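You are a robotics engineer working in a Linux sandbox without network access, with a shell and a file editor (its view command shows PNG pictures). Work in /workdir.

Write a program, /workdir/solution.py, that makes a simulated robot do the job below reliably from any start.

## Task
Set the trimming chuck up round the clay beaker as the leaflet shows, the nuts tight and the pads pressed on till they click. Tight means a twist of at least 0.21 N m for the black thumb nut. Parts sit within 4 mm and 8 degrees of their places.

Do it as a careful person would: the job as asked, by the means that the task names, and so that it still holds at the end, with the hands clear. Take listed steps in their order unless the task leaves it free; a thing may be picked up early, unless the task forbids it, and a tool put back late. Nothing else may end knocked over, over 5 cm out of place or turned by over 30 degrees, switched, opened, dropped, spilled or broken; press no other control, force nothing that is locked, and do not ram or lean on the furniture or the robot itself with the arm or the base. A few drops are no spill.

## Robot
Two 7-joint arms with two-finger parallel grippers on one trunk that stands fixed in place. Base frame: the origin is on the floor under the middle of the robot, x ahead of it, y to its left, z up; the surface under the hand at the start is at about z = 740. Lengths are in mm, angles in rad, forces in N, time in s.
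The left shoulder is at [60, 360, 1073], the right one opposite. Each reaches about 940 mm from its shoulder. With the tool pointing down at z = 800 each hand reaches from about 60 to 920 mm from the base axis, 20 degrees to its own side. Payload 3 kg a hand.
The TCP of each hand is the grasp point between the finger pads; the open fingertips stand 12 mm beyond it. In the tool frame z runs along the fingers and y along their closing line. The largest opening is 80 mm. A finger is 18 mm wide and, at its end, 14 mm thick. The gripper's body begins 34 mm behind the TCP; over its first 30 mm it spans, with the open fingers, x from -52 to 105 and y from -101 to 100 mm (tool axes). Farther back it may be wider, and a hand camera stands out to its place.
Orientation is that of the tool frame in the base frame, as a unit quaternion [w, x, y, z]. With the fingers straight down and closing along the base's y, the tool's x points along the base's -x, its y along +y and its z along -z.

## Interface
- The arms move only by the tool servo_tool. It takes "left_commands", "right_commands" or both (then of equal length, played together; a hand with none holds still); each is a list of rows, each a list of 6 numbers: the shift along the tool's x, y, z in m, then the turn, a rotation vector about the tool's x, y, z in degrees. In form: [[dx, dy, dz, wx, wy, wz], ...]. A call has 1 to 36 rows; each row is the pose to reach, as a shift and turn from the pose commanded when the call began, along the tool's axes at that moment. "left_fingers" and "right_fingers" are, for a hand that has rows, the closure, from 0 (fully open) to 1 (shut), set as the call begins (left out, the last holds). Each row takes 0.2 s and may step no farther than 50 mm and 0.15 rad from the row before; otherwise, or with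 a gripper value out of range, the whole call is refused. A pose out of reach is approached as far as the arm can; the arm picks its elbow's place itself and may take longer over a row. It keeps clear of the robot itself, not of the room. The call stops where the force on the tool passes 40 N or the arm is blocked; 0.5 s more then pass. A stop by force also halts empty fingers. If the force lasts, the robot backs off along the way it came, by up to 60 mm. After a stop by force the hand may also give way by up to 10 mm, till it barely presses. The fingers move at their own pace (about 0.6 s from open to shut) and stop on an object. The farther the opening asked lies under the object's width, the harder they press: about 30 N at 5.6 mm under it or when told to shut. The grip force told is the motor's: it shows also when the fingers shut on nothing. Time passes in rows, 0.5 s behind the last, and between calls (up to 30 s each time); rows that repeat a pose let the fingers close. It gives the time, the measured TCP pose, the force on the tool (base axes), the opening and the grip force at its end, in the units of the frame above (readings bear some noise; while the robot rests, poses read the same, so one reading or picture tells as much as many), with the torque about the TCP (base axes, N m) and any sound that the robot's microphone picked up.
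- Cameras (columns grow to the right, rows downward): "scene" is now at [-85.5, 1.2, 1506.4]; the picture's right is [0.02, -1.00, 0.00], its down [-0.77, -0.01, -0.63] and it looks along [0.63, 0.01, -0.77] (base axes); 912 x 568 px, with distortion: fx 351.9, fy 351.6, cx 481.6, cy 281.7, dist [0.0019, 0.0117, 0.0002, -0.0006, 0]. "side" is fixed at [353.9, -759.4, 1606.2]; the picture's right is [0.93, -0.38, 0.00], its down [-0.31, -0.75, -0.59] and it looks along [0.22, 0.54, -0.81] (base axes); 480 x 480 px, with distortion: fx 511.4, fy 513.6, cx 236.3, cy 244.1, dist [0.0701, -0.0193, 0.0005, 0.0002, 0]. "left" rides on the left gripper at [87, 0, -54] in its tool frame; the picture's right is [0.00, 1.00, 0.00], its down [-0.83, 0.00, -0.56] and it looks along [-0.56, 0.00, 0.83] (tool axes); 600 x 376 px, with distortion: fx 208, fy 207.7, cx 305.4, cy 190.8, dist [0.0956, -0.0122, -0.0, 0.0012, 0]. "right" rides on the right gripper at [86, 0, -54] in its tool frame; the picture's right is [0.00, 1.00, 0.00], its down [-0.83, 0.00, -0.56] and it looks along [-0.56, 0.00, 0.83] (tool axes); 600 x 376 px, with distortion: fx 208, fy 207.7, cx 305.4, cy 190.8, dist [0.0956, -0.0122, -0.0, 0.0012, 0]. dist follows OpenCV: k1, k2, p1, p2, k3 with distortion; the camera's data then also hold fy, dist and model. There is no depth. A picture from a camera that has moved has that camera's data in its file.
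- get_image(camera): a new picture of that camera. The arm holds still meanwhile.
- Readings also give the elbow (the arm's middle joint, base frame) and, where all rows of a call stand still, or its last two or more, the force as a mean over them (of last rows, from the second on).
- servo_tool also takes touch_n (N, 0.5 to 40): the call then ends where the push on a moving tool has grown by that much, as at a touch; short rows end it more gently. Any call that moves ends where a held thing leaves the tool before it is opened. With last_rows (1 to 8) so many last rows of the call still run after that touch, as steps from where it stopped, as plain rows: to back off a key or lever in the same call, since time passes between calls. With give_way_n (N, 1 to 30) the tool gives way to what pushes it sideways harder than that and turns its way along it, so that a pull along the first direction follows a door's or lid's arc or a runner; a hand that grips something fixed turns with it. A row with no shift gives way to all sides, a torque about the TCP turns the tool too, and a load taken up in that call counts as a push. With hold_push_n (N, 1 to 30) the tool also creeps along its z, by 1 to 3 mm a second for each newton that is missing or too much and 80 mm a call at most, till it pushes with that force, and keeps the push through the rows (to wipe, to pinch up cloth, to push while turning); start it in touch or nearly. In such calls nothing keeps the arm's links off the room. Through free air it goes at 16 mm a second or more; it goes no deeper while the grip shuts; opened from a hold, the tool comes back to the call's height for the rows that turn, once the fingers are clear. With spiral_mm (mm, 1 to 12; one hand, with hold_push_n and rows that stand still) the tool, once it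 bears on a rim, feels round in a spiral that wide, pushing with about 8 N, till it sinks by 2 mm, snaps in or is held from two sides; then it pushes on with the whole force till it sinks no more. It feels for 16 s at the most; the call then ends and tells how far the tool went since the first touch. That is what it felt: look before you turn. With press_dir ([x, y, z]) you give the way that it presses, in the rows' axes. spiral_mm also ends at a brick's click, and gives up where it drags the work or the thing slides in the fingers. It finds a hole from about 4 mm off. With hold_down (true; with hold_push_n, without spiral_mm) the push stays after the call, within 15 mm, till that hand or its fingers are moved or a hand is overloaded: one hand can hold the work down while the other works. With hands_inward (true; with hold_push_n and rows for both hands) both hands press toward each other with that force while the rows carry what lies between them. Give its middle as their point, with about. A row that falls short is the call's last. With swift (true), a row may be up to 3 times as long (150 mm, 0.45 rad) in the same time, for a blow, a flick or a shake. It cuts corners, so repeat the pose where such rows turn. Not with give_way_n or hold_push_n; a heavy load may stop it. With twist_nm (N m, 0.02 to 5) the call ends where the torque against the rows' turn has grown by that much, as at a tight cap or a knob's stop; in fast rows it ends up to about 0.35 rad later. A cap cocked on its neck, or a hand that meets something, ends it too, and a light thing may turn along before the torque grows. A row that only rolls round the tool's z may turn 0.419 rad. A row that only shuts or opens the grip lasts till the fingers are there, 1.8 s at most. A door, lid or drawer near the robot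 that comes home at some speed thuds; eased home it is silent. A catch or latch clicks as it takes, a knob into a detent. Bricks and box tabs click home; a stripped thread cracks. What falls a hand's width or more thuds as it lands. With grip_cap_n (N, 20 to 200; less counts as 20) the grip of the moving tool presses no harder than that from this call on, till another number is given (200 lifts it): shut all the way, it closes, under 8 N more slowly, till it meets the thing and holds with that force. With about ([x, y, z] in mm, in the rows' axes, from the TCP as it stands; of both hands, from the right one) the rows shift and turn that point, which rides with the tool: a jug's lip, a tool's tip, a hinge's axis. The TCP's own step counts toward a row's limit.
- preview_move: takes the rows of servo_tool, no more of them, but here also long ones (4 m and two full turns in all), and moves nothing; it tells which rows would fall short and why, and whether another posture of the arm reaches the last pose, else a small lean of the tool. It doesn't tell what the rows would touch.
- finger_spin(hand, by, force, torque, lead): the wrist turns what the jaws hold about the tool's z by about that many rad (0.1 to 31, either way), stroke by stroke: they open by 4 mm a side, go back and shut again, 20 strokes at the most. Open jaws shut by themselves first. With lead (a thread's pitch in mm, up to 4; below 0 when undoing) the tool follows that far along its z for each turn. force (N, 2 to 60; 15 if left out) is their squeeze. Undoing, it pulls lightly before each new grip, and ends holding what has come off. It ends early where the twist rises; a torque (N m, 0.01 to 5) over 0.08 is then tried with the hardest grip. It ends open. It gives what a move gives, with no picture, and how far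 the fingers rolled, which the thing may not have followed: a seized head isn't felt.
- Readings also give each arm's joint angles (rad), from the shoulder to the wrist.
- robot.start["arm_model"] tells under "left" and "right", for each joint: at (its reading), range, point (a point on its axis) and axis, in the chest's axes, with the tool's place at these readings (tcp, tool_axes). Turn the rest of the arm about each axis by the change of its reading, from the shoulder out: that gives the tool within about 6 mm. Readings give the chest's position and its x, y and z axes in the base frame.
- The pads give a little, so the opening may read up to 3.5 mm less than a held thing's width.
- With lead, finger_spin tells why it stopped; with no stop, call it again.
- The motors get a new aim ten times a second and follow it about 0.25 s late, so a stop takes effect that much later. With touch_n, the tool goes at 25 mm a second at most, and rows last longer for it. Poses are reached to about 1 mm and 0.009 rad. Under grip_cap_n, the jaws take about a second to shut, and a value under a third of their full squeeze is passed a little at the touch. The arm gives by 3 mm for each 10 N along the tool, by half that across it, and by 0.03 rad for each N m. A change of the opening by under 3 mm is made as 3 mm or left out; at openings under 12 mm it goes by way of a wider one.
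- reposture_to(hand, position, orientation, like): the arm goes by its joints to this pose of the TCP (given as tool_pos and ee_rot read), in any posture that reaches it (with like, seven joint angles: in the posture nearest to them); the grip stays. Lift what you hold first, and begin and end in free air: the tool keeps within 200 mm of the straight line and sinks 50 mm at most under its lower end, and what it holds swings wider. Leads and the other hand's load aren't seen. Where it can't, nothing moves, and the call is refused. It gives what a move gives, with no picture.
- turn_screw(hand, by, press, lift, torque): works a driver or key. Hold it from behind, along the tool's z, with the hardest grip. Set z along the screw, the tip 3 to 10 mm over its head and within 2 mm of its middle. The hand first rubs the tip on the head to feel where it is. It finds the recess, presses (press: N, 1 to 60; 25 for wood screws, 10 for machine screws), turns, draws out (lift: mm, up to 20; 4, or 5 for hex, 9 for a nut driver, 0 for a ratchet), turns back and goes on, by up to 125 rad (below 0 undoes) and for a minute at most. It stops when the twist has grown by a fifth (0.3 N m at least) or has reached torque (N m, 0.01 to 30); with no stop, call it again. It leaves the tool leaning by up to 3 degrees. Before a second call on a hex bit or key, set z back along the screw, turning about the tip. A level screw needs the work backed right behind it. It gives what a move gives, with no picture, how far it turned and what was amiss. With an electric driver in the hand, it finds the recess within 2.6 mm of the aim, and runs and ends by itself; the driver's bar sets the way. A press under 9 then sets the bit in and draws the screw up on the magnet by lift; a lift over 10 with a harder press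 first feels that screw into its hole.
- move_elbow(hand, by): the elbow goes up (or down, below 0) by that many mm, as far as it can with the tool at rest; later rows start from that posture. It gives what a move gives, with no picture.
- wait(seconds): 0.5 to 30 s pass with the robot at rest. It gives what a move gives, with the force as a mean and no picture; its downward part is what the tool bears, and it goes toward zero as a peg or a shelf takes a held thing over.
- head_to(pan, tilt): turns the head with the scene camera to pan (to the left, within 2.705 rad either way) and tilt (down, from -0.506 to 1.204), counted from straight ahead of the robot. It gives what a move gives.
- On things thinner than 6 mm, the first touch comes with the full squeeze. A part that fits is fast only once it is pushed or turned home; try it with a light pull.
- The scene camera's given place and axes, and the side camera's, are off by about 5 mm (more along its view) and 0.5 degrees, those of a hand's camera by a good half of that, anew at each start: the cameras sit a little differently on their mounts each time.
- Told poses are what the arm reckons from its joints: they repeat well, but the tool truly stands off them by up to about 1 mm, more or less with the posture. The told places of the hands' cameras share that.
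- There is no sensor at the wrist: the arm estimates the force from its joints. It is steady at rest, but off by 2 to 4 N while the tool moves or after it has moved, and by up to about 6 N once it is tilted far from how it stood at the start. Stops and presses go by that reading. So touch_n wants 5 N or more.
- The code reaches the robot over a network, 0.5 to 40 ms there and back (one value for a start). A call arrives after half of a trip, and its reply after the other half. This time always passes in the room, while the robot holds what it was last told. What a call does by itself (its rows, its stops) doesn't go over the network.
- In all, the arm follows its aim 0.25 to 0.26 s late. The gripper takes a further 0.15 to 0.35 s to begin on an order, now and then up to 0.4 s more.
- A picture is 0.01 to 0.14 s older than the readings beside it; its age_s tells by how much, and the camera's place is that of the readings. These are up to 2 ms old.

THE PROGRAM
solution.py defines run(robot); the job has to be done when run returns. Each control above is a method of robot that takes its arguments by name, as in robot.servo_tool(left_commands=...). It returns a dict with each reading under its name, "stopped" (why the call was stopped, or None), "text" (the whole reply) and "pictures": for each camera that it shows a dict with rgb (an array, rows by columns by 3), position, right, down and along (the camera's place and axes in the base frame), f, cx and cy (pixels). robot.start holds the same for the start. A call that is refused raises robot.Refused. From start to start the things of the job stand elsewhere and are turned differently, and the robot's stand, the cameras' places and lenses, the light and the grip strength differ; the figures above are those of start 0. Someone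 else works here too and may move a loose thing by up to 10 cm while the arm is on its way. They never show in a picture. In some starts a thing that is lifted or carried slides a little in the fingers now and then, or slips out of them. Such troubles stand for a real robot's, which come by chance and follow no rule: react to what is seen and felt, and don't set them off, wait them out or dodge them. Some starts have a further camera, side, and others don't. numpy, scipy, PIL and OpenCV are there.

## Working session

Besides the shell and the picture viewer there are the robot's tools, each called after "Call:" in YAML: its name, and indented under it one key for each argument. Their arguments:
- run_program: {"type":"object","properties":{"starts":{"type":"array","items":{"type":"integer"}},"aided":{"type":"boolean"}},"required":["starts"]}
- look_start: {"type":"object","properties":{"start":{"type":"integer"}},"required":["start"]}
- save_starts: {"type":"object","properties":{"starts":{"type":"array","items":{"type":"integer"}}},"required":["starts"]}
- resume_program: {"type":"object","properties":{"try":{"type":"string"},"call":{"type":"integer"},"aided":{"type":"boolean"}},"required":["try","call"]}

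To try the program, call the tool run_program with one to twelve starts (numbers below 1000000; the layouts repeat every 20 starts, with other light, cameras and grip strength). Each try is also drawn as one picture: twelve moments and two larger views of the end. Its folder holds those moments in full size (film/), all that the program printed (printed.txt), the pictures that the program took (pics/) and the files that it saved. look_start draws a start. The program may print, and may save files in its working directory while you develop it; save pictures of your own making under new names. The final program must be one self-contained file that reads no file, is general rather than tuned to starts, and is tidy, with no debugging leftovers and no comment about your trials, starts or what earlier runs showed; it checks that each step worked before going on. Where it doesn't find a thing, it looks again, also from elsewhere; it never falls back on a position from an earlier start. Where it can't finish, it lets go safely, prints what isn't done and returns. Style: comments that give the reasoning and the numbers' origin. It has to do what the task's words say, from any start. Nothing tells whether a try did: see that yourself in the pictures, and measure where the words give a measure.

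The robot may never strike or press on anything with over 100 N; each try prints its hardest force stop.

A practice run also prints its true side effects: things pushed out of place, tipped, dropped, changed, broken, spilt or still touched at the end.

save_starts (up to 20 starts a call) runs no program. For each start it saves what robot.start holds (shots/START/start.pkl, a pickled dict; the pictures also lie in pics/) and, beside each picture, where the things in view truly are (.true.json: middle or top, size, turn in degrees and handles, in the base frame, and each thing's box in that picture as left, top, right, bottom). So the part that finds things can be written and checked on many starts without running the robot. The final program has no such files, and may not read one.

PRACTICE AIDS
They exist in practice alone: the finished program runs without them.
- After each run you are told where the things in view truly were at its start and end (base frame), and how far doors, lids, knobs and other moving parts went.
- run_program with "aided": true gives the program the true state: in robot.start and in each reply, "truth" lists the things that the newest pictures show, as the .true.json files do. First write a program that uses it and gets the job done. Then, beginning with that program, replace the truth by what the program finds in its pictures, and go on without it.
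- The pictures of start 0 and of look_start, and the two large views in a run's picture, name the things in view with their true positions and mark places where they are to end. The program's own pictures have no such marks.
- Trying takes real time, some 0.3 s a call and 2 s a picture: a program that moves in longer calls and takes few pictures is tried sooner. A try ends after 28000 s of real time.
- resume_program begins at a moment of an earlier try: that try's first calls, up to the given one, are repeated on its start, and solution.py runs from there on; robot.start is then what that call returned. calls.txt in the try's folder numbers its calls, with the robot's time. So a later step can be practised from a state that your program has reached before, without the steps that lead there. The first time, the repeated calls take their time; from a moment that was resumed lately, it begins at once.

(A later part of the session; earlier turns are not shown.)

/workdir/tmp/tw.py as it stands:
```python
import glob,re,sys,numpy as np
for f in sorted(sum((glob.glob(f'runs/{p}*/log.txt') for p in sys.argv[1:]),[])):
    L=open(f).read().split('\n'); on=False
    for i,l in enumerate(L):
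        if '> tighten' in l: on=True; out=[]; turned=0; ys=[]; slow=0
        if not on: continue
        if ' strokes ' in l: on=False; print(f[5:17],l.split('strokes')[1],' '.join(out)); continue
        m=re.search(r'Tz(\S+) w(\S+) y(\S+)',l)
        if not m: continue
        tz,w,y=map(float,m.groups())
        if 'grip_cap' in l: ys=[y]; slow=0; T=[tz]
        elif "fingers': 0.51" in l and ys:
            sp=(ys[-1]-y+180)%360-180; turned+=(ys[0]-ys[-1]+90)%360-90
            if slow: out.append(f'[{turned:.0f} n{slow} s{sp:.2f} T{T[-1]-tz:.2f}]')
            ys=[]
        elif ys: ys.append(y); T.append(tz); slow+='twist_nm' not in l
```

```bash
cd /workdir; cat src/40_arm.py src/20_parts.py; cat slip.py dbg.py
```

```text
# ----------------------------------------------------------------------------
# The arms
# ----------------------------------------------------------------------------

DOWN = np.diag([-1.0, 1.0, -1.0])
FULL_OPENING = 80.0
HIGH = 1050.0  # over the leaflet, the tallest thing on the bench
GENTLE = 12.0  # mm a row among the parts: a knock at that pace stays far under 100 N


class Mishap(Exception):
    """A step did not work out; the job takes stock and tries again."""


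class Slipped(Mishap):
    """The held part has left the fingers."""


class Stuck(Mishap):
    """The arm has run into the limits of its joints."""


def attitude(yaw, pitch=0.0):
    """Fingers down. At yaw 0 the camera is on the robot's side; pitch raises it, about the closing line."""
    return turn(Z, yaw) @ DOWN @ turn(Y, pitch)


class Arm:
    ROW_SHIFT, ROW_TURN = 40.0, 8.0  # a little under what servo_tool takes in a row

    def __init__(self, robot, side):
        self.robot, self.side, self.sign = robot, side, 1 if side == 'left' else -1
        model = {key: np.array(value, float) for key, value in robot.start['arm_model'][side].items()}
        self.model, self.model_tool = model, pose(model['tcp'], Rotation.from_matrix(model['tool_axes'].T).as_matrix())
        self.chest = pose(robot.start['chest position'], np.transpose(robot.start['chest axes']))
        self.shoulder = to_world(self.chest, model['point'][0])
        self.note(robot.start)
        self.told_mount = self.mount = inverse(self.tool) @ told_camera(robot.start['pictures'][side])
        self.white, self.heard = np.ones(3), []
        self.load = None  # the part in the fingers, with its pose in the tool frame

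    def note(self, reply):
        w, x, y, z = reply[self.side + '_ee_rot']
        self.tool = pose(reply[self.side + '_tool_pos'], Rotation.from_quat([x, y, z, w]).as_matrix())
        self.elbow, self.opening = np.array(reply[self.side + '_elbow']), reply[self.side + '_opening']
        self.joints = np.array(reply[self.side + '_joint angles'])

    def look(self):
        picture = self.robot.get_image(camera=self.side)['pictures'][self.side]
        # The camera's told place is steadier than the tool's, so the tool's is taken from it.
        self.tool = told_camera(picture) @ inverse(self.told_mount)
        return View(picture, self.tool, self.mount, self.opening, self.white)

    def held(self):
        return Body(self.load.shape, self.tool @ self.load.frame, self.load.kind)

    def skin(self, opening):
        """Points all over the hand and what it holds, in the tool frame."""
        load = [self.load.skin[::2]] if self.load else []
        return np.vstack([HAND_SKIN, finger_skin(round(opening)), *load])

    def chain(self, joints):
        """The tool's pose, and a point and the axis of each joint, at these joint angles."""
        turns = Rotation.from_rotvec(self.model['axis'] * (joints - self.model['at'])[:, None]).as_matrix()
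        frame, points, axes = self.chest, [], []
        for point, axis, rotation in zip(self.model['point'], self.model['axis'], turns):
            points.append(to_world(frame, point))
            axes.append(frame[:3, :3] @ axis)
            frame = frame @ pose(point - rotation @ point, rotation)
        return frame @ self.model_tool, np.array(points), np.array(axes)

    def easy_yaw(self, place):
        """The tool's yaw over this place with the wrist in the middle of its range."""
        return heading(place - self.shoulder) - 45 * self.sign

    def bearing(self, frame):
        """A tool pose's yaw, counted round the middle of the wrist's range, and its lean as a turn vector."""
        lean, middle = swing(-Z, frame[:3, 2]), self.easy_yaw(frame[:3, 3])
        return middle + (heading(-lean.T @ frame[:3, 0]) - middle + 180) % 360 - 180, turn_vector(lean)

    def posture(self, frame):
        """Joint angles for this tool pose with the elbow straight up, or None if it is out of easy reach."""
        azimuth = heading(frame[:3, 3] - self.shoulder)
        first, last = -self.sign * np.radians([azimuth, azimuth - self.bearing(frame)[0]])  # the arms are mirror images
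        joints = np.array([first, 0.5, 0, 1.8, 0, 0.9, last])
        cost = np.diag([100, 100, 4000, 100, 300, 100, 100])  # the joints that swing the elbow aside come last
        for _ in range(40):
            tool, points, axes = self.chain(joints)
            error = np.r_[frame[:3, 3] - tool[:3, 3], 200 * np.radians(turn_vector(frame[:3, :3] @ tool[:3, :3].T))]
            if np.linalg.norm(error) < 0.5:
                # The arm feels forces poorly near a straight elbow (0.47 rad), and a straight wrist (0) may flip over.
                clear = np.minimum(joints - self.model['range'][:, 0], self.model['range'][:, 1] - joints)
                return joints if clear.min() > 0.15 and joints[3] > 0.85 and joints[5] > 0.18 else None
            slopes = np.hstack([np.cross(axes, tool[:3, 3] - points), 200 * axes])
            step = np.linalg.solve(slopes @ slopes.T + cost, slopes @ error)
            joints += step / max(1, np.abs(step).max() / 0.5)
        return None

    def path(self, start, goal, row_shift=ROW_SHIFT):
        """Tool poses from start to goal that turn the way the wrist allows and keep away from the shoulder."""
        (yaw, lean), (end_yaw, end_lean) = self.bearing(start), self.bearing(goal)
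        way = goal[:3, 3] - start[:3, 3]
        count = int(max(np.linalg.norm(way) / row_shift,
                        (abs(end_yaw - yaw) + np.linalg.norm(end_lean - lean)) / self.ROW_TURN)) + 1
        nearest = min(400, *(np.linalg.norm((frame[:3, 3] - self.shoulder)[:2]) for frame in (start, goal)))
        poses = []
        for t in np.arange(1, count + 1) / count:
            out = start[:3, 3] + t * way - self.shoulder
            out[:2] *= max(1, nearest / np.linalg.norm(out[:2]))
            poses.append(pose(self.shoulder + out, turn(lean + t * (end_lean - lean)) @ attitude(yaw + t * (end_yaw - yaw))))
        longest = np.linalg.norm(np.diff([frame[:3, 3] for frame in [start, *poses]], axis=0), axis=1).max()
        return poses if longest < 1.1 * self.ROW_SHIFT else self.path(start, goal, 0.8 * row_shift)

    def play(self, poses, opening=None, **options):
        """One call of servo_tool through these poses. Gives why it was stopped, or None."""
        rows = [inverse(self.tool) @ frame for frame in poses]
        options[self.side + '_commands'] = [[*map(float, row[:3, 3] / 1000), *map(float, turn_vector(row[:3, :3]))]
                                            for row in rows]
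        if opening is not None:
            options[self.side + '_fingers'] = float(np.clip(1 - opening / FULL_OPENING, 0, 1))
        reply = self.robot.servo_tool(**options)
        self.note(reply)
        self.heard += [line for line in reply['text'].splitlines() if line.startswith('heard')]
        if self.load and 'left the tool' in (reply['stopped'] or ''):
            self.note(self.robot.wait(seconds=1.5))  # if so, the fingers shut meanwhile
        if self.load and self.opening < self.load.kind.width / 2:
            name, self.load = self.load.kind.name, None
            raise Slipped(f'the {name} slipped out of the fingers')
        return reply['stopped']

    def move(self, goal, opening=None, row_shift=ROW_SHIFT, **options):
        for _ in range(6):
            poses = self.path(self.tool, goal, row_shift)
            # A call's whole turn stays well under half a turn, where turn vectors flip.
            count = 36 if np.linalg.norm(turn_vector(goal[:3, :3] @ self.tool[:3, :3].T)) < 20 else 18
            if stopped := self.play(poses[:count], opening, **options):
                raise Mishap(stopped)
            miss = strain_of(self.tool, goal, np.zeros(3))
            if np.linalg.norm(miss[:3]) < 5 and np.linalg.norm(miss[3:]) < 3:
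                return
        raise Stuck('the arm did not get there')

    def trim(self, goal):
        """Long moves end up to a millimetre off. A short one from there is good to 0.3 mm."""
        self.play(self.path(self.tool, goal) + [goal])

    def grip(self, opening, **options):
        self.play([self.tool], opening, **options)

    def press(self, start, force, seconds, **options):
        """Feels its way down from a pose close by, at 16 mm a second through free air, till it pushes with that force."""
        self.play([start] * min(36, int(5 * seconds)), hold_push_n=force,
                  press_dir=[*map(float, -self.tool[2, :3])], **options)

    def lift(self, height):
        """Straight up, gently. Rows count from the commanded pose, which after a push lies under the tool."""
        end = self.tool[2, 3] + height
        for _ in range(3):
            if end - self.tool[2, 3] > 4:
                if stopped := self.play(self.path(self.tool, shifted(self.tool, (end - self.tool[2, 3]) * Z), 6)):
                    raise Mishap(stopped)

    def raise_elbow(self):
        """The elbow wanders in long moves, while the plans count on it being up."""
        joints = self.posture(self.tool)
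        if joints is not None and self.chain(joints)[1][3, 2] - self.elbow[2] > 15:
            self.note(self.robot.move_elbow(hand=self.side, by=200))

    def unwind(self, goal):
        """Goes by the joints to the usual posture over the goal. The tool may sink 50 mm on that way, so it starts high."""
        here, raised = self.tool @ inverse(self.chain(self.joints)[0]), []
        for lift in np.arange(0, 0.6, 0.03):  # by the shoulder alone, which a wrist at its limits can't hinder
            raised.append(here @ self.chain(self.joints - lift * np.eye(7)[1])[0])
            if raised[-1][2, 3] > HIGH:
                break
        self.play(raised)
        goal = pose((*goal[:2, 3], max(goal[2, 3], HIGH)), attitude(self.bearing(goal)[0]))
        x, y, z, w = Rotation.from_matrix(goal[:3, :3]).as_quat()
        like = {} if (joints := self.posture(goal)) is None else {'like': joints.tolist()}
        self.note(self.robot.reposture_to(hand=self.side, position=goal[:3, 3].tolist(), orientation=[w, x, y, z], **like))


# ----------------------------------------------------------------------------
# The kit and the gripper, as measured in pictures.
# A part's origin is the middle of its foot, and its z points up once it is set up.
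# ----------------------------------------------------------------------------

TABLE_TOP, BOARD_TOP, PLATE_TOP = 740.0, 752.0, 780.7
SEAT = 1.3  # parts come to rest this far above the plate's top as the cameras see it
STUD_CIRCLE, STUD_HEIGHT, PIN_HEIGHT = 94.3, 44.5, 30.2
JAW_STUD_HOLE, JAW_POST_HOLE = 22.5, -29.1
STATIONS = [pose(rotation=turn(Z, degrees)) for degrees in (0, 120, 240)]


def lathe(*outline):
    return Shape(Lathe(outline))


def rod(radius, height, at=(0, 0, 0)):
    return Lathe([(0, 0), (radius, 0), (radius, height - 1), (radius - 1, height), (0, height)], at)


PINS = [rod(4, PIN_HEIGHT)] + [rod(3.9, STUD_HEIGHT, to_world(station, STUD_CIRCLE * X)) for station in STATIONS]
RAILS = [Block((45.9, side * 15.4, 0), (109.6, side * 18, 5), station) for station in STATIONS for side in (1, -1)]
PINS_AND_RAILS = Shape(*PINS, *RAILS)
PLATE = Shape(Lathe([(0, -11.4), (120, -11.4), (120, 0), (0, 0)]), *PINS, *RAILS, spacing=3)


def ramp(value, low, high):
    return np.clip((value - low) / (high - low), 0, 1)


# How well a pixel fits a colour, from 0 to 1. Red and yellow are log ratios of red to green and of green
# to blue, with the plate as white (the bench's wood has about 0.17 and 0.22); light is the log ratio to the wood.
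COLOURS = {
    'blue': lambda red, yellow, light: ramp(-yellow, 0.1, 0.3) * ramp(-red, 0, 0.15),
    'red': lambda red, yellow, light: ramp(red, 0.5, 0.7),
    'orange': lambda red, yellow, light: ramp(red, 0.35, 0.5),
    'brass': lambda red, yellow, light: ramp(yellow - red, 0.45, 0.7),
    'tan': lambda red, yellow, light: (ramp(red + yellow, 0.55, 0.72) * ramp(-red, -0.7, -0.55)
                                       * ramp(red - yellow, -0.9, -0.7)),
    'grey': lambda red, yellow, light: ramp(-red - yellow, -0.27, -0.15) * ramp(yellow, -0.25, -0.12),
    'black': lambda red, yellow, light: COLOURS['grey'](red, yellow, light) * ramp(-light, -0.1, 0.2),
    'white': lambda red, yellow, light: np.maximum(ramp(-red - yellow, -0.42, -0.25) * ramp(light, 0.15, 0.4),
                                                   COLOURS['grey'](red, yellow, light) * ramp(light, -0.5, -0.2)),
}


class Kind:
    """A kind of part. The fingers hold it by a band of heights, where it is widest, with the TCP at one of `grips`."""

    def __init__(self, name, count, colour, shape, width, band, grips, reversible=False):
        self.name, self.count, self.colour, self.shape = name, count, colour, shape
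        self.width, self.band, self.grips, self.reversible = width, band, grips, reversible
        self.shade = 'grey' if colour in ('black', 'white') else colour  # what its colour may be taken for


MAT = Kind('cork mat', 1, 'tan', lathe((4.6, 0), (28.8, 0), (28.8, 11), (4.6, 11)),
           width=58, band=(0, 12), grips=(14,), reversible=True)
CONE = Kind('cone', 1, 'tan', lathe((4.5, 0), (22.5, 0), (22.5, 12), (15.5, 36.8), (4.5, 36.8)),
            width=45, band=(0, 13), grips=(15,))
JAW = Kind('jaw', 3, 'blue',
           Shape(Block((-40.5, -14, 0), (40.5, 14, 17.6), bores=((JAW_POST_HOLE, 5.3), (JAW_STUD_HOLE, 4.6)))),
           width=28, band=(0, 18), grips=(18.5,), reversible=True)
WASHER = Kind('washer', 3, 'white', lathe((5.1, 0), (12, 0), (12, 3.4), (5.1, 3.4)),
              width=24, band=(0, 4), grips=(10.5, 8), reversible=True)
NUT = Kind('thumb nut', 3, 'black', lathe((3.9, 0), (8.5, 0), (8.5, 5.8), (14.7, 5.8), (14.7, 16.7), (3.9, 16.7)),
           width=29, band=(6, 17), grips=(15,))
POST = Kind('post', 3, 'grey', lathe((0, 0), (3.8, 0), (4.85, 1.2), (4.85, 68.8), (3.8, 70), (0, 70)),
            width=10, band=(1, 69), grips=(58, 65, 46, 35, 24, 12, 5), reversible=True)
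PAD = Kind('pad', 3, 'red',
           lathe((5.5, 0), (10, 0), (11.45, 0.8), (11.45, 21.9), (9.3, 26.1), (0, 26.1), (0, 16), (5.5, 16)),
           width=23, band=(1, 22), grips=(16, 22))
BEAKER = Kind('beaker', 1, 'grey',
              lathe((24.5, 0), (28.8, 0), (28.8, 76), (22, 88), (16.3, 88), (16.3, 82), (0, 82), (0, 76), (24.5, 72)),
              width=57.5, band=(0, 76), grips=(80, 68, 25))
SPINNER = Kind('spinner', 1, 'brass',
               lathe((0, 0), (12.6, 0), (14.1, 2.5), (14.1, 16.6), (12.6, 19.4), (7.9, 19.4), (6.5, 17.4), (0, 17.4)),
               width=28, band=(0, 16), grips=(19,))
STEEL = POST, WASHER

# The table and the kit's board, round the plate's middle, with the rack for the posts and the pegs for the washers.
TABLE_LOW, TABLE_HIGH = np.array([-220, -675]), np.array([550, 675])
BOARD_LOW, BOARD_HIGH = np.array([-180, -370]), np.array([140, 370])
RACK_HOLES = [(90, y, 0) for y in (-190, -245, -300)]
PEGS = [(15, y, 0) for y in (-170, -220, -270)]
RACK = Shape(Block((-324, -110, 0), (-166, -70, 22), pose(rotation=turn(Z, 90)), [(y, 5.5) for _, y, _ in RACK_HOLES]))
PEG = lathe((0, 0), (7, 0), (7, 12), (3.5, 12), (3.5, 19), (0, 19))
# The leaflet is an A3 card that leans back by 34 degrees; the block is a little larger and steeper.
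LEAFLET = Shape(Block((0, -225, 0), (40, 225, 315), pose(rotation=turn(Y, 31))), spacing=50)


@functools.cache
def fingers(opening):
    """Both fingers in the tool frame: the pads, and the shanks that splay out behind them."""
    pieces = ((9, 0, 14, -7, 12), (10, 4, 22, -20, -7), (11, 10, 27, -36, -20))
    return Shape(*[Block((-x, side * (opening / 2 + inner), back), (x, side * (opening / 2 + outer), front))
                   for x, inner, outer, back, front in pieces for side in (1, -1)])


# The gripper's body, the box on its back, the camera, its stalk and the wrist's flange.
HAND = Shape(Block((-24, -102, -60), (24, 102, -34)), Block((-31, -102, -113), (31, 102, -60)),
             Block((-52, -17, -84), (-25, 17, -47)),
             Block((-14, -21, -14), (14, 21, 14), pose((95, 0, -67), turn(Y, -34))),
             Block((-40, -12, -8), (30, 12, 8), pose((62, 0, -82), turn(Y, -25))),
             Block((-42, -42, -160), (42, 42, -113)))
HAND_SKIN = np.vstack([block.skin(9) for block in HAND.solids])


@functools.cache
def finger_skin(opening):
    return np.vstack([block.skin(4.7) for block in fingers(opening).solids])


def finger_edges(opening):
    """The lines on the finger pads that the hand's own camera sees clearly, as edge samples."""
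    lines = (((8.54, 1.5, 9.72), (8.54, 12, 9.72)), ((-8.54, 3, -5.56), (-8.54, 7, -5.56)),
             ((8.54, 9.46, -2.5), (8.54, 9.46, 10.5)), ((-7, 8.2, -5.56), (7, 8.2, -5.56)),
             ((8.54, 14.5, -2.5), (8.54, 14.3, 10.5)))
    ends = [(np.array(line) + opening / 2 * Y) * (1, side, 1) for line in lines for side in (1, -1)]
    return np.vstack([edge_samples(np.linspace(a, b, 10), unit(b - a), X, X, CREASE) for a, b in ends])

# ---- development only: lets parts go at random points of their way, to practise the recovery
_P=0.3
def _put(self,arm,place,spin=np.eye(4),f=Job.put):
    rng=_ST.setdefault('rng',np.random.default_rng(int(abs(self.robot.start['left_tool_pos'][0])*10)+int(self.robot.start['pictures']['left']['rgb'].sum())))
    _ST['slip']=None
    if rng.random()<{POST:1.3,PAD:0.9}.get(arm.load.kind,0.6)*_P and not _ST.get('just'):
        _ST['slip']=dict(at=(place.frame@spin@inverse(arm.load.frame))[:2,3],d=rng.choice([3,rng.uniform(10,100),rng.uniform(10,150),rng.uniform(100,300),1000]),late=rng.random()<.5)
    _ST['just']=bool(_ST['slip'])
    try: return f(self,arm,place,spin)
    finally: _ST['slip']=None
Job.put=_put
def _play(self,poses,opening=None,f=Arm.play,**o):
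    s=_ST.get('slip')
    if self.load and s:
        idx=[i for i,p in enumerate(poses) if np.linalg.norm(p[:2,3]-s['at'])<s['d']]
        if idx and s['d']==3 and s['late']: s['late']=False
        elif idx:
            k=len(poses)-1 if s['d']==3 or idx[0]==0 else max(idx[0]-2,0)
            if k: f(self,poses[:k])
            kind=self.load.kind; self.load=None; log('INJECT',kind.name,f"d{s['d']:.0f}",self.tool[:3,3])
            f(self,poses[k:k+4],kind.width+8); self.robot.wait(seconds=1.0); f(self,[self.tool],0); raise Slipped('injected '+kind.name)
    return f(self,poses,opening,**o)
Arm.play=_play


# ---- development logging (not part of the final program)
import sys as _sys, time as _time, pickle as _pickle
np.set_printoptions(precision=1,suppress=True,linewidth=200)
_LOG=open('log.txt','w'); _N=[0,0]; _ST={'depth':0,'truth':None}
def log(*a): print(f'{_N[0]:4d}'+' '*_ST['depth'],*a,file=_LOG,flush=True)
def _nm(x):
    if isinstance(x,Plan): return f'{x.arm.side} {x.part.kind.name} at {x.part.middle} cost {x.cost:.1f} lean {angle(x.pick[:3,2],-Z):.0f} b {angle((inverse(x.part.frame)@x.pick)[:3,2],-Z):.0f} open {x.opening} to {x.frame[:3,3]}'
    if isinstance(x,Body): return f'{x.kind.name if x.kind else "-"}{x.middle} t{angle(x.axis,Z):.0f}'
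    if isinstance(x,Arm): return x.side
    if isinstance(x,Place): return f'{x.kind.name}@{x.frame[:3,3]}'
    if isinstance(x,(float,np.floating)): return f'{x:.2f}'
    if isinstance(x,(View,np.ndarray)): return ''
    return str(x)[:60]
def _wrap(cls,name):
    f=getattr(cls,name)
    def g(self,*a,**k):
        log('>',name,*map(_nm,a)); _ST['depth']+=1; t=_time.process_time()
        try:
            r=f(self,*a,**k)
            if r is not None: log('=',_nm(r),*([_nm(a[0])] if name=='inspect' else []),*_AG[:4]); _AG.clear()
            return r
        except Exception as e: log('!!',repr(e),*_AG[:6]); _AG.clear(); raise
        finally: _ST['depth']-=1
    setattr(cls,name,g)
for _n in ('take_stock','inspect','calibrate'): _wrap(Lookout,_n)
for _n in ('move_toward','take','put','confirm','tighten','press_pad','fit_pad','set_aside','lay_down'): _wrap(Job,_n)
def _tight(self,nut,place,f=Job.tighten):
    _ST['st']=[]
    try: return f(self,nut,place)
    finally: log('strokes',''.join(_ST['st']),'nut z',nut.frame[2,3].round(1))
Job.tighten=_tight
def _look(self,arm,*more,f=Job.look_at_chuck):
    b=[x.frame.copy() for x in (self.bench.plate,*more) if x.shape]; v=f(self,arm,*more); B=self.bench
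    o=B.things()+([arm.held()] if arm.load else [])
    log('chuck',*[f'{x.kind.name if x.kind else "plate"} {strain_of(x.frame,f0,x.shape.middle)} a{agreement(x,[v],[y for y in o if y is not x]):.2f}' for x,f0 in zip(dict.fromkeys(x for x in (B.plate,*more) if x.shape),b)])
    return v
Job.look_at_chuck=_look
def _hold(self,arm,view,missed,f=Job.measure_hold):
    b=arm.load.frame; f(self,arm,view,missed); h=arm.held(); t=''
    if h.kind is PAD: h.shape=Shape(Squashed(*PAD.shape.solids, arm.load.frame[1, :3], min(arm.opening / PAD.width, 1)))
    if _ST['truth']:
        c=min(_ST['truth'],key=lambda t:np.linalg.norm(h.middle-t.get('centre',(0,0,0)))); t=f"truth {h.middle-c['centre']} tilt {angle(h.axis,Z):.1f}/{c.get('tilt')}" if np.linalg.norm(h.middle-c['centre'])<15 else ''
    log('hold',strain_of(arm.load.frame,b,h.shape.middle),f'a{agreement(h,[view]):.2f}',t)
Job.measure_hold=_hold
def _score(self,body,views,f=Search.score):
    r=f(self,body,views)
    if _sys._getframe(1).f_code.co_name=='take': log('last look',f'{r:.2f}',_nm(body))
    return r
Search.score=_score
_AG=[]
def _agree(*a,f=agreement,**k):
    r=f(*a,**k); n=[_sys._getframe(i).f_code.co_name for i in (1,2)]
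    if n[0]=='confirm' or n[0]=='<listcomp>' and n[1]=='confirm' or 'tighten' in n and n[0]=='<lambda>' or n[0]=='calibrate': _AG.append(f'{r:.2f}@{a[0].frame[2,3]:.0f}')
    return r
agreement=_agree
class _Robot:
    def __init__(s,r): s.r=r; s.start=r.start; s.Refused=r.Refused
    def __getattr__(s,name):
        def g(**k):
            _N[0]+=1
            r=getattr(s.r,name)(**k)
            if 'truth' in r: _ST['truth']=r['truth']
            if name=='get_image':
                _N[1]+=1; h=k['camera']; p=r['pictures'][h]
                if h!='scene' and _ST.get('job'):
                    J=_ST['job']; a=J.arms[h=='right']; B=J.bench
                    if _N[1]%80==0: _ST['pk']=open(f'views{_N[1]}.pkl','wb')
                    _pickle.dump(dict(by=[b.frame for b in B.bystanders if b.shape is LEAFLET],pic={x:y for x,y in p.items() if x!='rgb'},jpg=cv2.imencode('.png',np.asarray(p['rgb']))[1],side=h,mount=a.mount,told=a.told_mount,white=a.white,opening=a.opening,truth=r.get('truth'),
                        load=a.load and (a.load.kind.name,a.load.frame),plate=B.plate.frame,board=B.board,loose=[(b.kind.name,b.frame) for b in B.loose],fitted=[(b.kind.name,b.frame) for b in B.fitted],n=_N[0]),_ST['pk']); _ST['pk'].flush()
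                log('. pic',_N[1],h); return r
            h='left' if 'left_commands' in k or k.get('hand')=='left' else 'right'
            ex=[l[:150] for l in r['text'].split('\n') if l.startswith(('heard','stopped')) or 'spiral' in l or 'short' in l or 'touch' in l]
            o={x:(round(y,2) if isinstance(y,float) else y) for x,y in k.items() if not x.endswith('commands') and x!='press_dir'}
            if 'twist_nm' in k: _ST.setdefault('st',[]).append('S' if r['stopped'] else '-')
            if name!='head_to': log('.',name[:5],h[0],len(k.get(h+'_commands',[])),f"t{r['t']:.0f}",np.array(r[h+'_tool_pos']),'F',np.array(r[h+'_force']),f"Tz{r[h+'_torque'][2]:.2f} w{r[h+'_opening']} y{heading(qp(r[h+'_ee_rot'])[:,1])-90:.2f}",o or '',ex or '')
            return r
        return g
def qp(q): return Rotation.from_quat([*q[1:],q[0]]).as_matrix()
def _init(self,robot,f=Lookout.__init__): f(self,robot); _ST['job']=self; _ST['pk']=open('views.pkl','wb')
Lookout.__init__=_init
def run(robot,f=run):
    t=_time.process_time()
    f(_Robot(robot)); print('calls',_N,'cpu',round(_time.process_time()-t))
```

```bash
cd /workdir; ./py tmp/tw.py 029 2>&1 | tail -45; cat vw.py
```

```text
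029_start140  --S-SS-----S-S nut z 803.8 [454 n20 s0.00 T0.02] [783 n20 s0.00 T0.00] [995 n20 s0.00 T0.00] [1910 n20 s0.00 T-0.02] [2196 n12 s0.92 T0.52] [2211 n5 s0.00 T0.20]
029_start140  ------------SS nut z 804.3 [2087 n20 s0.00 T0.05] [2225 n18 s0.00 T0.12] [2242 n6 s0.67 T0.36]
029_start140  ------S------SS nut z 804.5 [1047 n20 s0.00 T0.00] [2147 n20 s0.00 T-0.07] [2218 n13 s0.98 T0.51] [2232 n5 s0.58 T0.28]
029_start142  -------------S nut z 803.8 [2252 n16 s1.09 T0.53] [2266 n5 s0.57 T0.36]
029_start142  -------------S nut z 804.6 [2244 n15 s0.97 T0.44] [2265 n7 s0.81 T0.36]
029_start142  -------S------S nut z 804.1 [1200 n20 s0.00 T-0.02] [2226 n8 s0.51 T0.27] [2243 n6 s-0.22 T0.43]
029_start143  -----S-S----SS nut z 803.8 [941 n21 s0.00 T0.02] [1216 n20 s0.00 T-0.02] [2043 n21 s0.00 T0.03] [2186 n5 s1.03 T0.34] [2200 n5 s1.03 T0.35]
029_start143  -------S-----S nut z 804.2 [1242 n20 s0.00 T0.02] [2234 n12 s0.16 T0.38] [2249 n5 s0.00 T0.12]
029_start143  -------------S nut z 803.1 [2202 n18 s0.47 T0.27] [2244 n14 s0.95 T0.50]
029_start146  -SS----S-S-----S--SS-S nut z 805.0 [236 n20 s0.00 T0.04] [324 n20 s0.00 T0.03] [816 n20 s0.00 T0.32] [991 n21 s0.00 T-0.01] [1588 n21 s0.00 T0.03] [1899 n21 s0.00 T0.12] [2003 n21 s0.08 T-0.21] [2212 n19 s0.58 T0.50] [2229 n6 s0.42 T0.16]
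029_start146  -S------------S nut z 804.6 [240 n21 s0.00 T-0.01] [2240 n8 s0.52 T0.50] [2269 n10 s1.08 T0.23]
029_start146  -------------S nut z 803.7 [2217 n10 s1.03 T0.45] [2258 n14 s0.58 T0.38]
029_start147  S---------S----S nut z 804.0 [120 n20 s0.00 T-0.02] [1560 n20 s0.00 T0.03] [2202 n14 s0.07 T0.41] [2217 n5 s0.50 T0.30]
029_start147  -----S-S-S----S nut z 803.4 [925 n20 s0.00 T0.02] [1163 n21 s0.00 T-0.11] [1444 n20 s0.00 T0.13] [2194 n7 s1.04 T0.66] [2226 n11 s1.06 T0.55]
029_start147  -------------S nut z 803.7 [2213 n7 s0.93 T0.38] [2245 n11 s0.83 T0.36]
029_start149  -------------S nut z 802.9 [2196 n10 s0.00 T-0.18] [2219 n8 s0.58 T0.47]
029_start149  -S-----S-----S nut z 803.0 [306 n21 s0.00 T0.08] [1298 n20 s0.00 T0.02] [2185 n5 s0.57 T0.27] [2200 n5 s0.46 T0.41]
029_start149  -------------S nut z 804.4 [2220 n8 s1.19 T0.55] [2234 n5 s0.11 T-0.03]
029_start150  -S-----S----S-S nut z 804.1 [253 n20 s0.00 T0.02] [1157 n21 s0.00 T0.00] [1960 n20 s0.00 T0.00] [2202 n9 s0.47 T0.29] [2243 n14 s0.97 T0.47]
029_start150  -S----------SS nut z 803.4 [317 n21 s0.00 T-0.02] [2034 n21 s0.00 T-0.01] [2208 n5 s0.00 T0.07] [2222 n5 s0.00 T-0.04]
029_start150  -------------S nut z 804.4 [2206 n13 s0.51 T0.30] [2221 n5 s0.00 T0.03]
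029_start152  -------------S nut z 804.2 [2186 n9 s1.02 T0.37] [2200 n5 s1.70 T0.76]
029_start152  ---S---------S nut z 803.8 [580 n21 s0.48 T0.04] [2207 n16 s1.12 T0.81] [2220 n5 s1.73 T0.74]
029_start152  -------------S nut z 804.1 [2185 n5 s0.61 T0.47] [2199 n5 s0.00 T0.53]
029_start156  S------S------S nut z 802.7 [79 n21 s0.00 T0.04] [1145 n20 s0.00 T-0.01] [2194 n5 s0.00 T0.08] [2234 n14 s1.24 T0.63]
029_start156  --S---------SS nut z 803.0 [480 n20 s0.00 T0.10] [2119 n20 s0.00 T-0.02] [2238 n7 s0.93 T0.64] [2271 n11 s0.58 T0.22]
029_start156  ---------S--SS nut z 802.5 [1623 n20 s0.00 T0.00] [2084 n20 s0.00 T-0.02] [2205 n6 s1.02 T0.48] [2234 n10 s0.51 T0.42]
029_start157  --------------------S nut z 804.0 [2173 n5 s0.00 T0.46] [2186 n5 s1.50 T0.84]
029_start157  ----S--------S nut z 803.9 [798 n21 s0.00 T0.14] [2238 n11 s0.98 T0.60] [2282 n15 s1.15 T0.65]
029_start157  -------------S nut z 803.9 [2230 n9 s0.12 T0.09] [2247 n6 s1.02 T0.72]
029_start158  -------------S nut z 803.7 [2240 n20 s0.72 T0.50] [2263 n8 s0.58 T0.32]
029_start158  -------------S nut z 803.4 [2234 n17 s1.12 T0.52] [2252 n6 s0.46 T0.30]
029_start158  -SSS-S-------S nut z 803.2 [345 n20 s0.00 T0.00] [462 n20 s0.00 T0.02] [667 n20 s0.00 T-0.11] [959 n20 s0.00 T-0.01] [2223 n5 s0.47 T0.40] [2238 n5 s0.58 T0.32]
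from dev import *
KINDS={k.name:k for k in (MAT,CONE,JAW,WASHER,NUT,POST,PAD,BEAKER,SPINNER)}
def loadv(run):
    out={}
    for name in sorted(glob.glob(f'runs/{run}/views*.pkl')):
        f=open(name,'rb')
        while True:
            try: e=pickle.load(f)
            except Exception: break
            out[e['n']]=e
    out=dict(sorted(out.items()))
    return out
def view_of(e):
    p=dict(e['pic'],rgb=cv2.imdecode(e['jpg'],1)); return View(p,told_camera(p)@inverse(e['told']),e['mount'],e['opening'],e['white'])
def bench_of(e):
    B=Bench(Body(PLATE,e['board'])); B.plate.frame=e['plate']; B.bystanders=[Body(LEAFLET,f) for f in e.get('by',())]
    B.loose=[Body(KINDS[n].shape,f,KINDS[n]) for n,f in e['loose']]; B.fitted=[Body(KINDS[n].shape,f,KINDS[n]) for n,f in e['fitted']]; return B
def held_of(e,v): return Body(KINDS[e['load'][0]].shape,v.tool@e['load'][1],KINDS[e['load'][0]])
def near(B,p): return min(B.loose+B.fitted,key=lambda b:np.linalg.norm(b.middle-p))
def montage(ims,out,cols=4,h=260):
    ims=[cv2.resize(i,(int(i.shape[1]*h/i.shape[0]),h)) for i in ims]; rows=[np.hstack(ims[i:i+cols]) for i in range(0,len(ims),cols)]; w=max(r.shape[1] for r in rows)
    cv2.imwrite(out,np.vstack([np.pad(r,((0,0),(0,w-r.shape[1]),(0,0))) for r in rows]))
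def crop(v,b,img=None,pad=25):
    uv=v.project(to_world(b.frame,b.shape.edges()[:,:3])); lo=np.maximum(uv.min(0)-pad,0).astype(int); hi=np.minimum(uv.max(0)+pad,v.size).astype(int)
    im=v.rgb[...,::-1] if img is None else np.repeat((255*img).astype(np.uint8)[...,None],3,2)
    return im[lo[1]:hi[1],lo[0]:hi[0]][::-1,::-1].copy()
```

```bash
cd /workdir; for s in 140 142 150 156 157 158; do echo == $s; grep -n "INJECT\|!!" runs/029_start$s/log.txt | awk '!seen[$2 $3 $4 $5 $6 $7]++' | cut -c1-170; done
```

```text
== 140
372: 297   !! Slipped('the jaw slipped out of the fingers')
430: 344   INJECT jaw d22 [602.5   0.3 887.1]
448: 357   !! Mishap('the jaw is not plainly in its place')
725: 551   !! Slipped('the thumb nut slipped out of the fingers')
780: 595   INJECT thumb nut d1000 [ 533.  -257.4  860.6]
784: 598   !! Slipped('injected thumb nut')
1460:1212   INJECT post d1000 [ 654.9 -265.7  901.9]
1464:1215   !! Slipped('injected post')
1557:1285   INJECT post d42 [ 588.2 -216.   924. ]
1575:1298   !! Mishap('the post is not plainly in its place')
1667:1367   INJECT post d3 [548.2 -57.3 934.4]
1828:1482    INJECT pad d1000 [ 447.7 -195.2  874.8]
1832:1485    !! Slipped('injected pad')
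2019:1624    !! Mishap('the pad does not go home')
== 142
398: 299   INJECT jaw d57 [627.7  63.4 887.1]
402: 302   !! Slipped('injected jaw')
504: 382   INJECT jaw d18 [550.9  15.6 909.7]
524: 397   !! Mishap('the jaw is not plainly in its place')
647: 490   !! Mishap('the jaw is not plainly in its place')
703: 525   INJECT washer d214 [ 629.  -194.2  880.3]
707: 528   !! Slipped('injected washer')
774: 583   !! Mishap('the fingers did not get round the washer')
884: 662   !! Mishap('the washer is not where it was')
1109: 830   !! Mishap('the thumb nut is not where it was')
1718:1353   INJECT post d3 [594.7 -10.8 884. ]
1934:1497   INJECT spinner d299 [469.  -53.7 905.3]
1938:1500   !! Slipped('injected spinner')
== 150
290: 229   INJECT cone d53 [609.8 173.1 884.1]
309: 243   !! Mishap('the cone is not plainly in its place')
423: 332   !! Mishap('the fingers did not get round the cone')
597: 453   INJECT jaw d3 [629.1  86.9 873.2]
615: 466   !! Mishap('the jaw is not plainly in its place')
633: 476   !! Mishap('the jaw is not where it was')
691: 515   INJECT jaw d66 [591.9  55.2 886.7]
695: 518   !! Slipped('injected jaw')
823: 611   INJECT washer d211 [ 672.8 -205.9  870.6]
827: 614   !! Slipped('injected washer')
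1230: 954   !! Slipped('the thumb nut slipped out of the fingers')
1476:1172   INJECT thumb nut d203 [ 530.9 -202.   861.8]
1480:1175   !! Slipped('injected thumb nut')
1757:1400   INJECT post d112 [ 736.6 -185.7  924.3]
1761:1403   !! Slipped('injected post')
2052:1608     INJECT pad d21 [ 582.6 -113.   894.8]
2124:1660     INJECT post d10 [ 516.  -113.5  823.1]
== 156
410: 317   !! Mishap('the jaw is not plainly in its place')
785: 618   INJECT thumb nut d206 [ 499.6 -303.7  889. ]
789: 621   !! Slipped('injected thumb nut')
1044: 847    !! Mishap('stopped in row 9 (left hand): the force on the tool passed its limit at 44 N (the readings are from after the stop); the commanded pose is now the
1052: 850   !! Mishap('stopped in row 3 (left hand): the force on the tool passed its limit at 42 N (the readings are from after the stop); the commanded pose is now the 
1059: 853   !! Mishap('stopped in row 3 (left hand): the force on the tool passed its limit at 43 N (the readings are from after the stop); the commanded pose is now the 
1064: 854   INJECT pad d120 [544.6 121.7 823.6]
1413:1144   INJECT post d138 [ 627.7 -251.9  923.9]
1417:1147   !! Slipped('injected post')
1535:1239    INJECT post d12 [ 550.8 -273.9  882.4]
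1712:1361    !! Mishap('the beaker is not where it was')
1985:1564    INJECT post d17 [528.7 -72.2 913. ]
2005:1579    !! Mishap('the post is not plainly in its place')
2111:1662    !! Mishap('the post is not where it was')
2201:1733   !! Mishap('the post can not be gripped where it seems to lie')
2761:2229   !! Unfinished('no post is to be found')
== 157
285: 224   INJECT cone d258 [657.7 312.2 881.3]
289: 227   !! Slipped('injected cone')
383: 298   INJECT jaw d297 [757.8  -2.5 896.5]
401: 311   !! Mishap('the jaw is not plainly in its place')
417: 321   !! Slipped('the jaw slipped out of the fingers')
1290:1038   INJECT post d3 [756.  -26.2 881.5]
1308:1051   !! Mishap('the post is not plainly in its place')
1312:1051  !! Mishap('the post can not be gripped where it seems to lie')
1404:1122   INJECT post d132 [ 797.6 -235.7  924.8]
1408:1125   !! Slipped('injected post')
1514:1208   !! Stuck('the arm did not get there')
1536:1222    INJECT post d3 [564.2 165.7 792.9]
1801:1438   !! Mishap('the post is not where it was')
1972:1582   !! Mishap('the fingers did not get round the post')
2242:1811  !! Unfinished('no post is to be found')
== 158
265: 216   INJECT cork mat d253 [398.5  47.1 861.9]
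269: 219   !! Slipped('injected cork mat')
354: 283   INJECT cone d3 [565.3  75.2 855.2]
417: 325   INJECT jaw d86 [602.7 239.6 886.5]
421: 328   !! Slipped('injected jaw')
513: 397   INJECT jaw d3 [526.2  49.9 892.4]
532: 411   !! Mishap('the jaw is not plainly in its place')
631: 484   !! Mishap('the jaw is not plainly in its place')
650: 494   INJECT washer d1000 [580.6 -94.9 859.8]
654: 497   !! Slipped('injected washer')
1449:1170   INJECT post d3 [558.    5.9 925.3]
1467:1183   !! Mishap('the post is not plainly in its place')
1489:1197   !! Mishap('the post is not where it was')
1698:1336   INJECT beaker d137 [533.1 292.  968.1]
1702:1339   !! Slipped('injected beaker')
1797:1411   INJECT spinner d114 [410.2 190.1 926.7]
1801:1414   !! Slipped('injected spinner')
```

```bash
cd /workdir; cat tmp/tw.py tmp/tw2.py; grep -n "strokes" runs/029_start150/log.txt
```

```text
import glob,re,sys,numpy as np
for f in sorted(sum((glob.glob(f'runs/{p}*/log.txt') for p in sys.argv[1:]),[])):
    L=open(f).read().split('\n'); on=False
    for i,l in enumerate(L):
        if '> tighten' in l: on=True; out=[]; turned=0; ys=[]; slow=0
        if not on: continue
        if ' strokes ' in l: on=False; print(f[5:17],l.split('strokes')[1],' '.join(out)); continue
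        m=re.search(r'Tz(\S+) w(\S+) y(\S+)',l)
        if not m: continue
        tz,w,y=map(float,m.groups())
        if 'grip_cap' in l: ys=[y]; slow=0; T=[tz]
        elif "fingers': 0.51" in l and ys:
            sp=(ys[-1]-y+180)%360-180; turned+=(ys[0]-ys[-1]+90)%360-90
            if slow: out.append(f'[{turned:.0f} n{slow} s{sp:.2f} T{T[-1]-tz:.2f}]')
            ys=[]
        elif ys: ys.append(y); T.append(tz); slow+='twist_nm' not in l
import glob,re,sys,numpy as np
for f in sorted(sum((glob.glob(f'runs/{p}*/log.txt') for p in sys.argv[1:]),[])):
    L=open(f).read().split('\n'); on=False
    for i,l in enumerate(L):
        if '> tighten' in l: on=True; out=[]; turned=0; ys=[]; slow=0
        if not on: continue
        if ' strokes ' in l:
            on=False; print(f[5:17]); [print('    ',o) for t,o in out if t>2120]; continue
        m=re.search(r'Tz(\S+) w(\S+) y(\S+)',l)
        if not m: continue
        tz,w,y=map(float,m.groups())
        if 'grip_cap' in l: ys=[y]; slow=0; T=[tz]; W=[w]
        elif "fingers': 0.51" in l and ys:
            sp=(ys[-1]-y+180)%360-180; d=(ys[0]-ys[-1]+90)%360-90; turned+=d
            if slow:
                lag=[(yy-ys[0]+3*k+180)%360-180 for k,yy in enumerate(ys)]
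                out.append((turned,f'slow lag '+' '.join(f'{x:.1f}' for x in lag[1:][-8:])+f' | w {W[0]}..'+' '.join(f'{x:.1f}' for x in W[1:][-3:])+' | T '+' '.join(f'{x:.2f}' for x in T[-6:])+f' > {tz:.2f} s{sp:.2f}'))
            else: out.append((turned,f'fast {d:.0f} w {W[0]}>{W[-1]} T {T[0]}>{T[-1]}>{tz} s{sp:.2f}'))
            ys=[]
        elif ys: ys.append(y); T.append(tz); W.append(w); slow+='twist_nm' not in l
1211: 940 strokes -S-----S----S-S nut z 804.1
1458:1159 strokes -S----------SS nut z 803.4
1667:1339 strokes -------------S nut z 804.4
```

```bash
cd /workdir; f() { awk -v a=$2 -v b=$3 '{n=substr($0,1,4)+0} n>=a && n<=b' runs/029_start$1/log.txt | cut -c1-200; }; f 156 285 335 | grep -v "\. pic"; 
```

```text
 285   . servo l 5 t449 [683.7 107.8 873.2] F [ 0.1 -0.2  1.9] Tz0.03 w40.2 y-5.96 {'left_fingers': 0.5} 
 286   . servo l 7 t450 [684.9 108.  793.7] F [0.3 3.3 1.8] Tz-0.23 w40.2 y-6.19  
 287   . servo l 2 t451 [684.7 108.  793.6] F [0.2 3.1 1.6] Tz-0.23 w40.2 y-6.31  
 288   last look 0.87 jaw[683.5 107.7 760.4] t0
 289   . servo l 2 t452 [683.8 106.7 788. ] F [-0.6  1.8  1.8] Tz-0.17 w40.2 y-6.31  
 290   . servo l 4 t454 [683.8 107.8 769.9] F [0.3 0.2 2. ] Tz0.06 w40.2 y-6.19 {'touch_n': 9} 
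 291   . servo l 2 t455 [682.9 108.  770.1] F [0.1 0.  1.3] Tz0.03 w40.2 y-6.19  
 292   . servo l 1 t456 [682.9 107.9 768.7] F [0.7 0.6 0.4] Tz0.06 w27.4 y-6.19 {'grip_cap_n': 200, 'left_fingers': 1.0} 
 293   . servo l 5 t457 [682.6 107.9 795.6] F [-0.8  1.3  0.6] Tz-0.12 w27.4 y-6.19  
 293  > put left jaw@[529.8 -12.  781.7] 
 294   . servo l 4 t458 [682.7 108.4 885.6] F [-0.6  1.3  0.3] Tz-0.12 w27.4 y-6.19  
 295   . servo l 7 t460 [529.3 -11.  884.5] F [-0.4  0.7  0. ] Tz-0.14 w27.4 y-60.26  
 296   . servo l 3 t462 [529.8 -11.9 858.5] F [-1.1  1.6 -0.2] Tz-0.09 w27.4 y-60.26  
 297   . servo l 1 t462 [529.7 -12.  858.5] F [-1.   1.5 -0.2] Tz-0.07 w27.4 y-60.26  
 298   chuck plate [-0.7 -0.   0.2 -0.  -0.  -0.2] a0.62
 298   hold [-0.8 -0.1  0.4  0.  -0.6  0.2] a0.87 truth [-0.3  0.8 -1.3] tilt 0.8/1
 299   . servo l 2 t464 [528.8 -11.2 846.4] F [ 1.4 -0.4 -0.2] Tz0.03 w27.4 y-60.77 {'touch_n': 12} 
 300   . servo l 1 t464 [528.8 -11.1 846.6] F [ 1.3 -0.4 -0.2] Tz0.03 w27.4 y-60.77  
 301   chuck plate [ 0.1 -0.   0.2 -0.  -0.  -0.1] a0.64
 301   hold [-0.1 -0.   0.1 -0.   0.   0.1] a0.86 truth [ 0.6  0.6 -1. ] tilt 0.4/0
 302   . servo l 2 t466 [528.8 -10.2 845.8] F [ 1.7  0.1 -0.2] Tz0.08 w27.4 y-60.26  
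 303   . servo l 30 t472 [529.5 -11.3 818. ] F [-1.2  1.3  6.8] Tz0.09 w27.4 y-60.26 {'hold_push_n': 7} 
 304   . servo l 16 t476 [529.3 -11.  818.1] F [-0.1 -0.8  6.2] Tz0.08 w27.4 y-60.26 {'hold_push_n': 7} 
 305   . servo l 35 t479 [528.8 -10.8 803.6] F [0.5 0.2 1.7] Tz0.14 w27.4 y-60.26 {'hold_push_n': 8, 'spiral_mm': 3} ['the left tool went since the first touch: [-0.3, 0.1, -14.7]', 'stopped in row 14
 306   . servo l 1 t480 [528.8 -10.8 803.5] F [0.6 0.4 1. ] Tz0.13 w36.4 y-60.26 {'left_fingers': 0.55} 
 307   . servo l 6 t482 [528.8 -11.1 833.5] F [-0.2  0.  -1.2] Tz-0.22 w36.4 y-60.26  
 307  > confirm left jaw@[529.5 -11.8 782.1]
 308   . servo l 2 t483 [528.7 -11.1 833.6] F [-0.3  0.  -1.1] Tz-0.21 w53.4 y-60.26 {'left_fingers': 0.34} 
 309   chuck plate [-0.2  0.2 -0.1 -0.1 -0.   0.1] a0.53
 309   > inspect jaw[529.1 -13.2 790.8] t0 jaw[528.4 -12.  794.1] t0 jaw[528.4 -10.3 797.7] t0 jaw[529.6 -11.3 801.2] t0 jaw[528.7 -11.7 804.7] t0 jaw[529.9 -12.4 808.2] t0 jaw[529.1 -11.7 811.7] t0 j
 310    . servo l 2 t485 [528.9 -11.1 873.7] F [-2.3  1.6  0.5] Tz-0.18 w53.4 y-60.26  
 311    . servo l 16 t489 [ 379.4  579.5 1050.8] F [-0.8  0.1  0.3] Tz0.00 w53.4 y0.00  
 312    . servo r 16 t493 [530.2 -12.4 874.7] F [ 2.  -0.9  0.3] Tz-0.26 w80.0 y-269.68 {'right_fingers': 0.0} 
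 313    . servo r 2 t494 [530.4 -12.5 874.8] F [ 0.9 -0.9  0.8] Tz-0.23 w80.0 y-269.92  
 315    . servo r 12 t497 [528.6 -13.3 874.9] F [-0.1  2.5  1.2] Tz-0.20 w80.0 y-179.89 {'right_fingers': 0.0} 
 316    . servo r 2 t498 [528.7 -13.4 875.3] F [-0.4  2.1  1.5] Tz-0.21 w80.0 y-180.11  
 317    = 0.77 jaw[530.7 -13.9 790.8] t0 0.46@782 0.64@785 0.38@789 0.27@792
 317   !! Mishap('the jaw is not plainly in its place')
 317  !! Mishap('the jaw is not plainly in its place')
 317 > take_stock
 317 > move_toward jaw@[529.2 -11.6 781.9]
 317  = jaw[530.7 -13.9 790.8] t0
 317 > move_toward jaw@[ 528.1 -136.   781.9]
 317  > take left jaw at [490.9 343.2 748.7] cost 3.4 lean 10 b 10 open 40 to [ 528.1 -136.   781.9]
 318   . servo r 18 t507 [ 434.3 -463.3 1010.8] F [ 0.9  0.3 -0.1] Tz-0.11 w80.0 y39.26  
 319   . servo r 5 t508 [ 380.  -579.8 1050.5] F [ 0.2  0.8 -1. ] Tz-0.24 w80.0 y-0.11  
 320   . servo l 9 t511 [500.9 334.4 881.7] F [0.7 1.5 0.6] Tz-0.01 w40.4 y-44.58 {'left_fingers': 0.5} 
 321   . servo l 9 t514 [502.7 330.7 781.6] F [-0.6  2.3 -0.6] Tz0.06 w40.4 y-44.58  
 322   . servo l 2 t515 [502.5 330.8 781.5] F [-0.6  2.3 -0.5] Tz0.06 w40.4 y-44.58  
 323   last look 0.86 jaw[491.2 343.3 748.8] t0
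 324   . servo l 2 t516 [501.3 332.8 775.4] F [1.4 0.5 0.4] Tz0.13 w40.4 y-44.67  
 325   . servo l 4 t518 [502.3 332.8 759.6] F [0.  1.4 2.8] Tz0.10 w40.4 y-44.67 {'touch_n': 9} 
 326   . servo l 2 t519 [502.3 332.7 759.6] F [-0.1  1.5  3. ] Tz0.07 w40.4 y-44.59  
 327   . servo l 1 t520 [502.2 332.8 760.6] F [0.4 1.3 2.4] Tz0.00 w27.6 y-44.59 {'grip_cap_n': 200, 'left_fingers': 1.0} 
 328   . servo l 5 t521 [501.5 332.8 786.1] F [-0.8  0.9 -0.6] Tz-0.20 w27.6 y-44.59  
 328  > put left jaw@[ 528.1 -136.   781.9] 
 329   . servo l 5 t523 [501.3 333.1 886.2] F [-0.5  2.   0.5] Tz-0.04 w27.6 y-44.59  
 330   . servo l 13 t526 [ 521.5 -149.7  885.5] F [-0.5  2.5  0.4] Tz0.01 w27.6 y-120.29  
 331   . servo l 2 t527 [ 520.7 -148.6  862.4] F [0.5 0.8 1.3] Tz0.07 w27.6 y-120.26  
 332   . servo l 1 t528 [ 520.7 -148.5  862.4] F [0.5 0.8 1.3] Tz0.08 w27.6 y-120.26  
 333   chuck plate [ 1.2 -0.1 -0.5  0.  -0.   0.3] a0.78
 333   hold [-0.  -0.1  0.4  0.  -0.1 -0.1] a0.80 truth [ 0.4  0.8 -1.1] tilt 0.1/0
 334   . servo l 3 t529 [ 521.6 -149.5  849.9] F [ 0.7  1.3 -0.3] Tz0.06 w27.6 y-120.26 {'touch_n': 12} 
 335   . servo l 1 t530 [ 521.6 -149.6  850.1] F [ 0.7  1.2 -0.4] Tz0.07 w27.6 y-120.26  
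```

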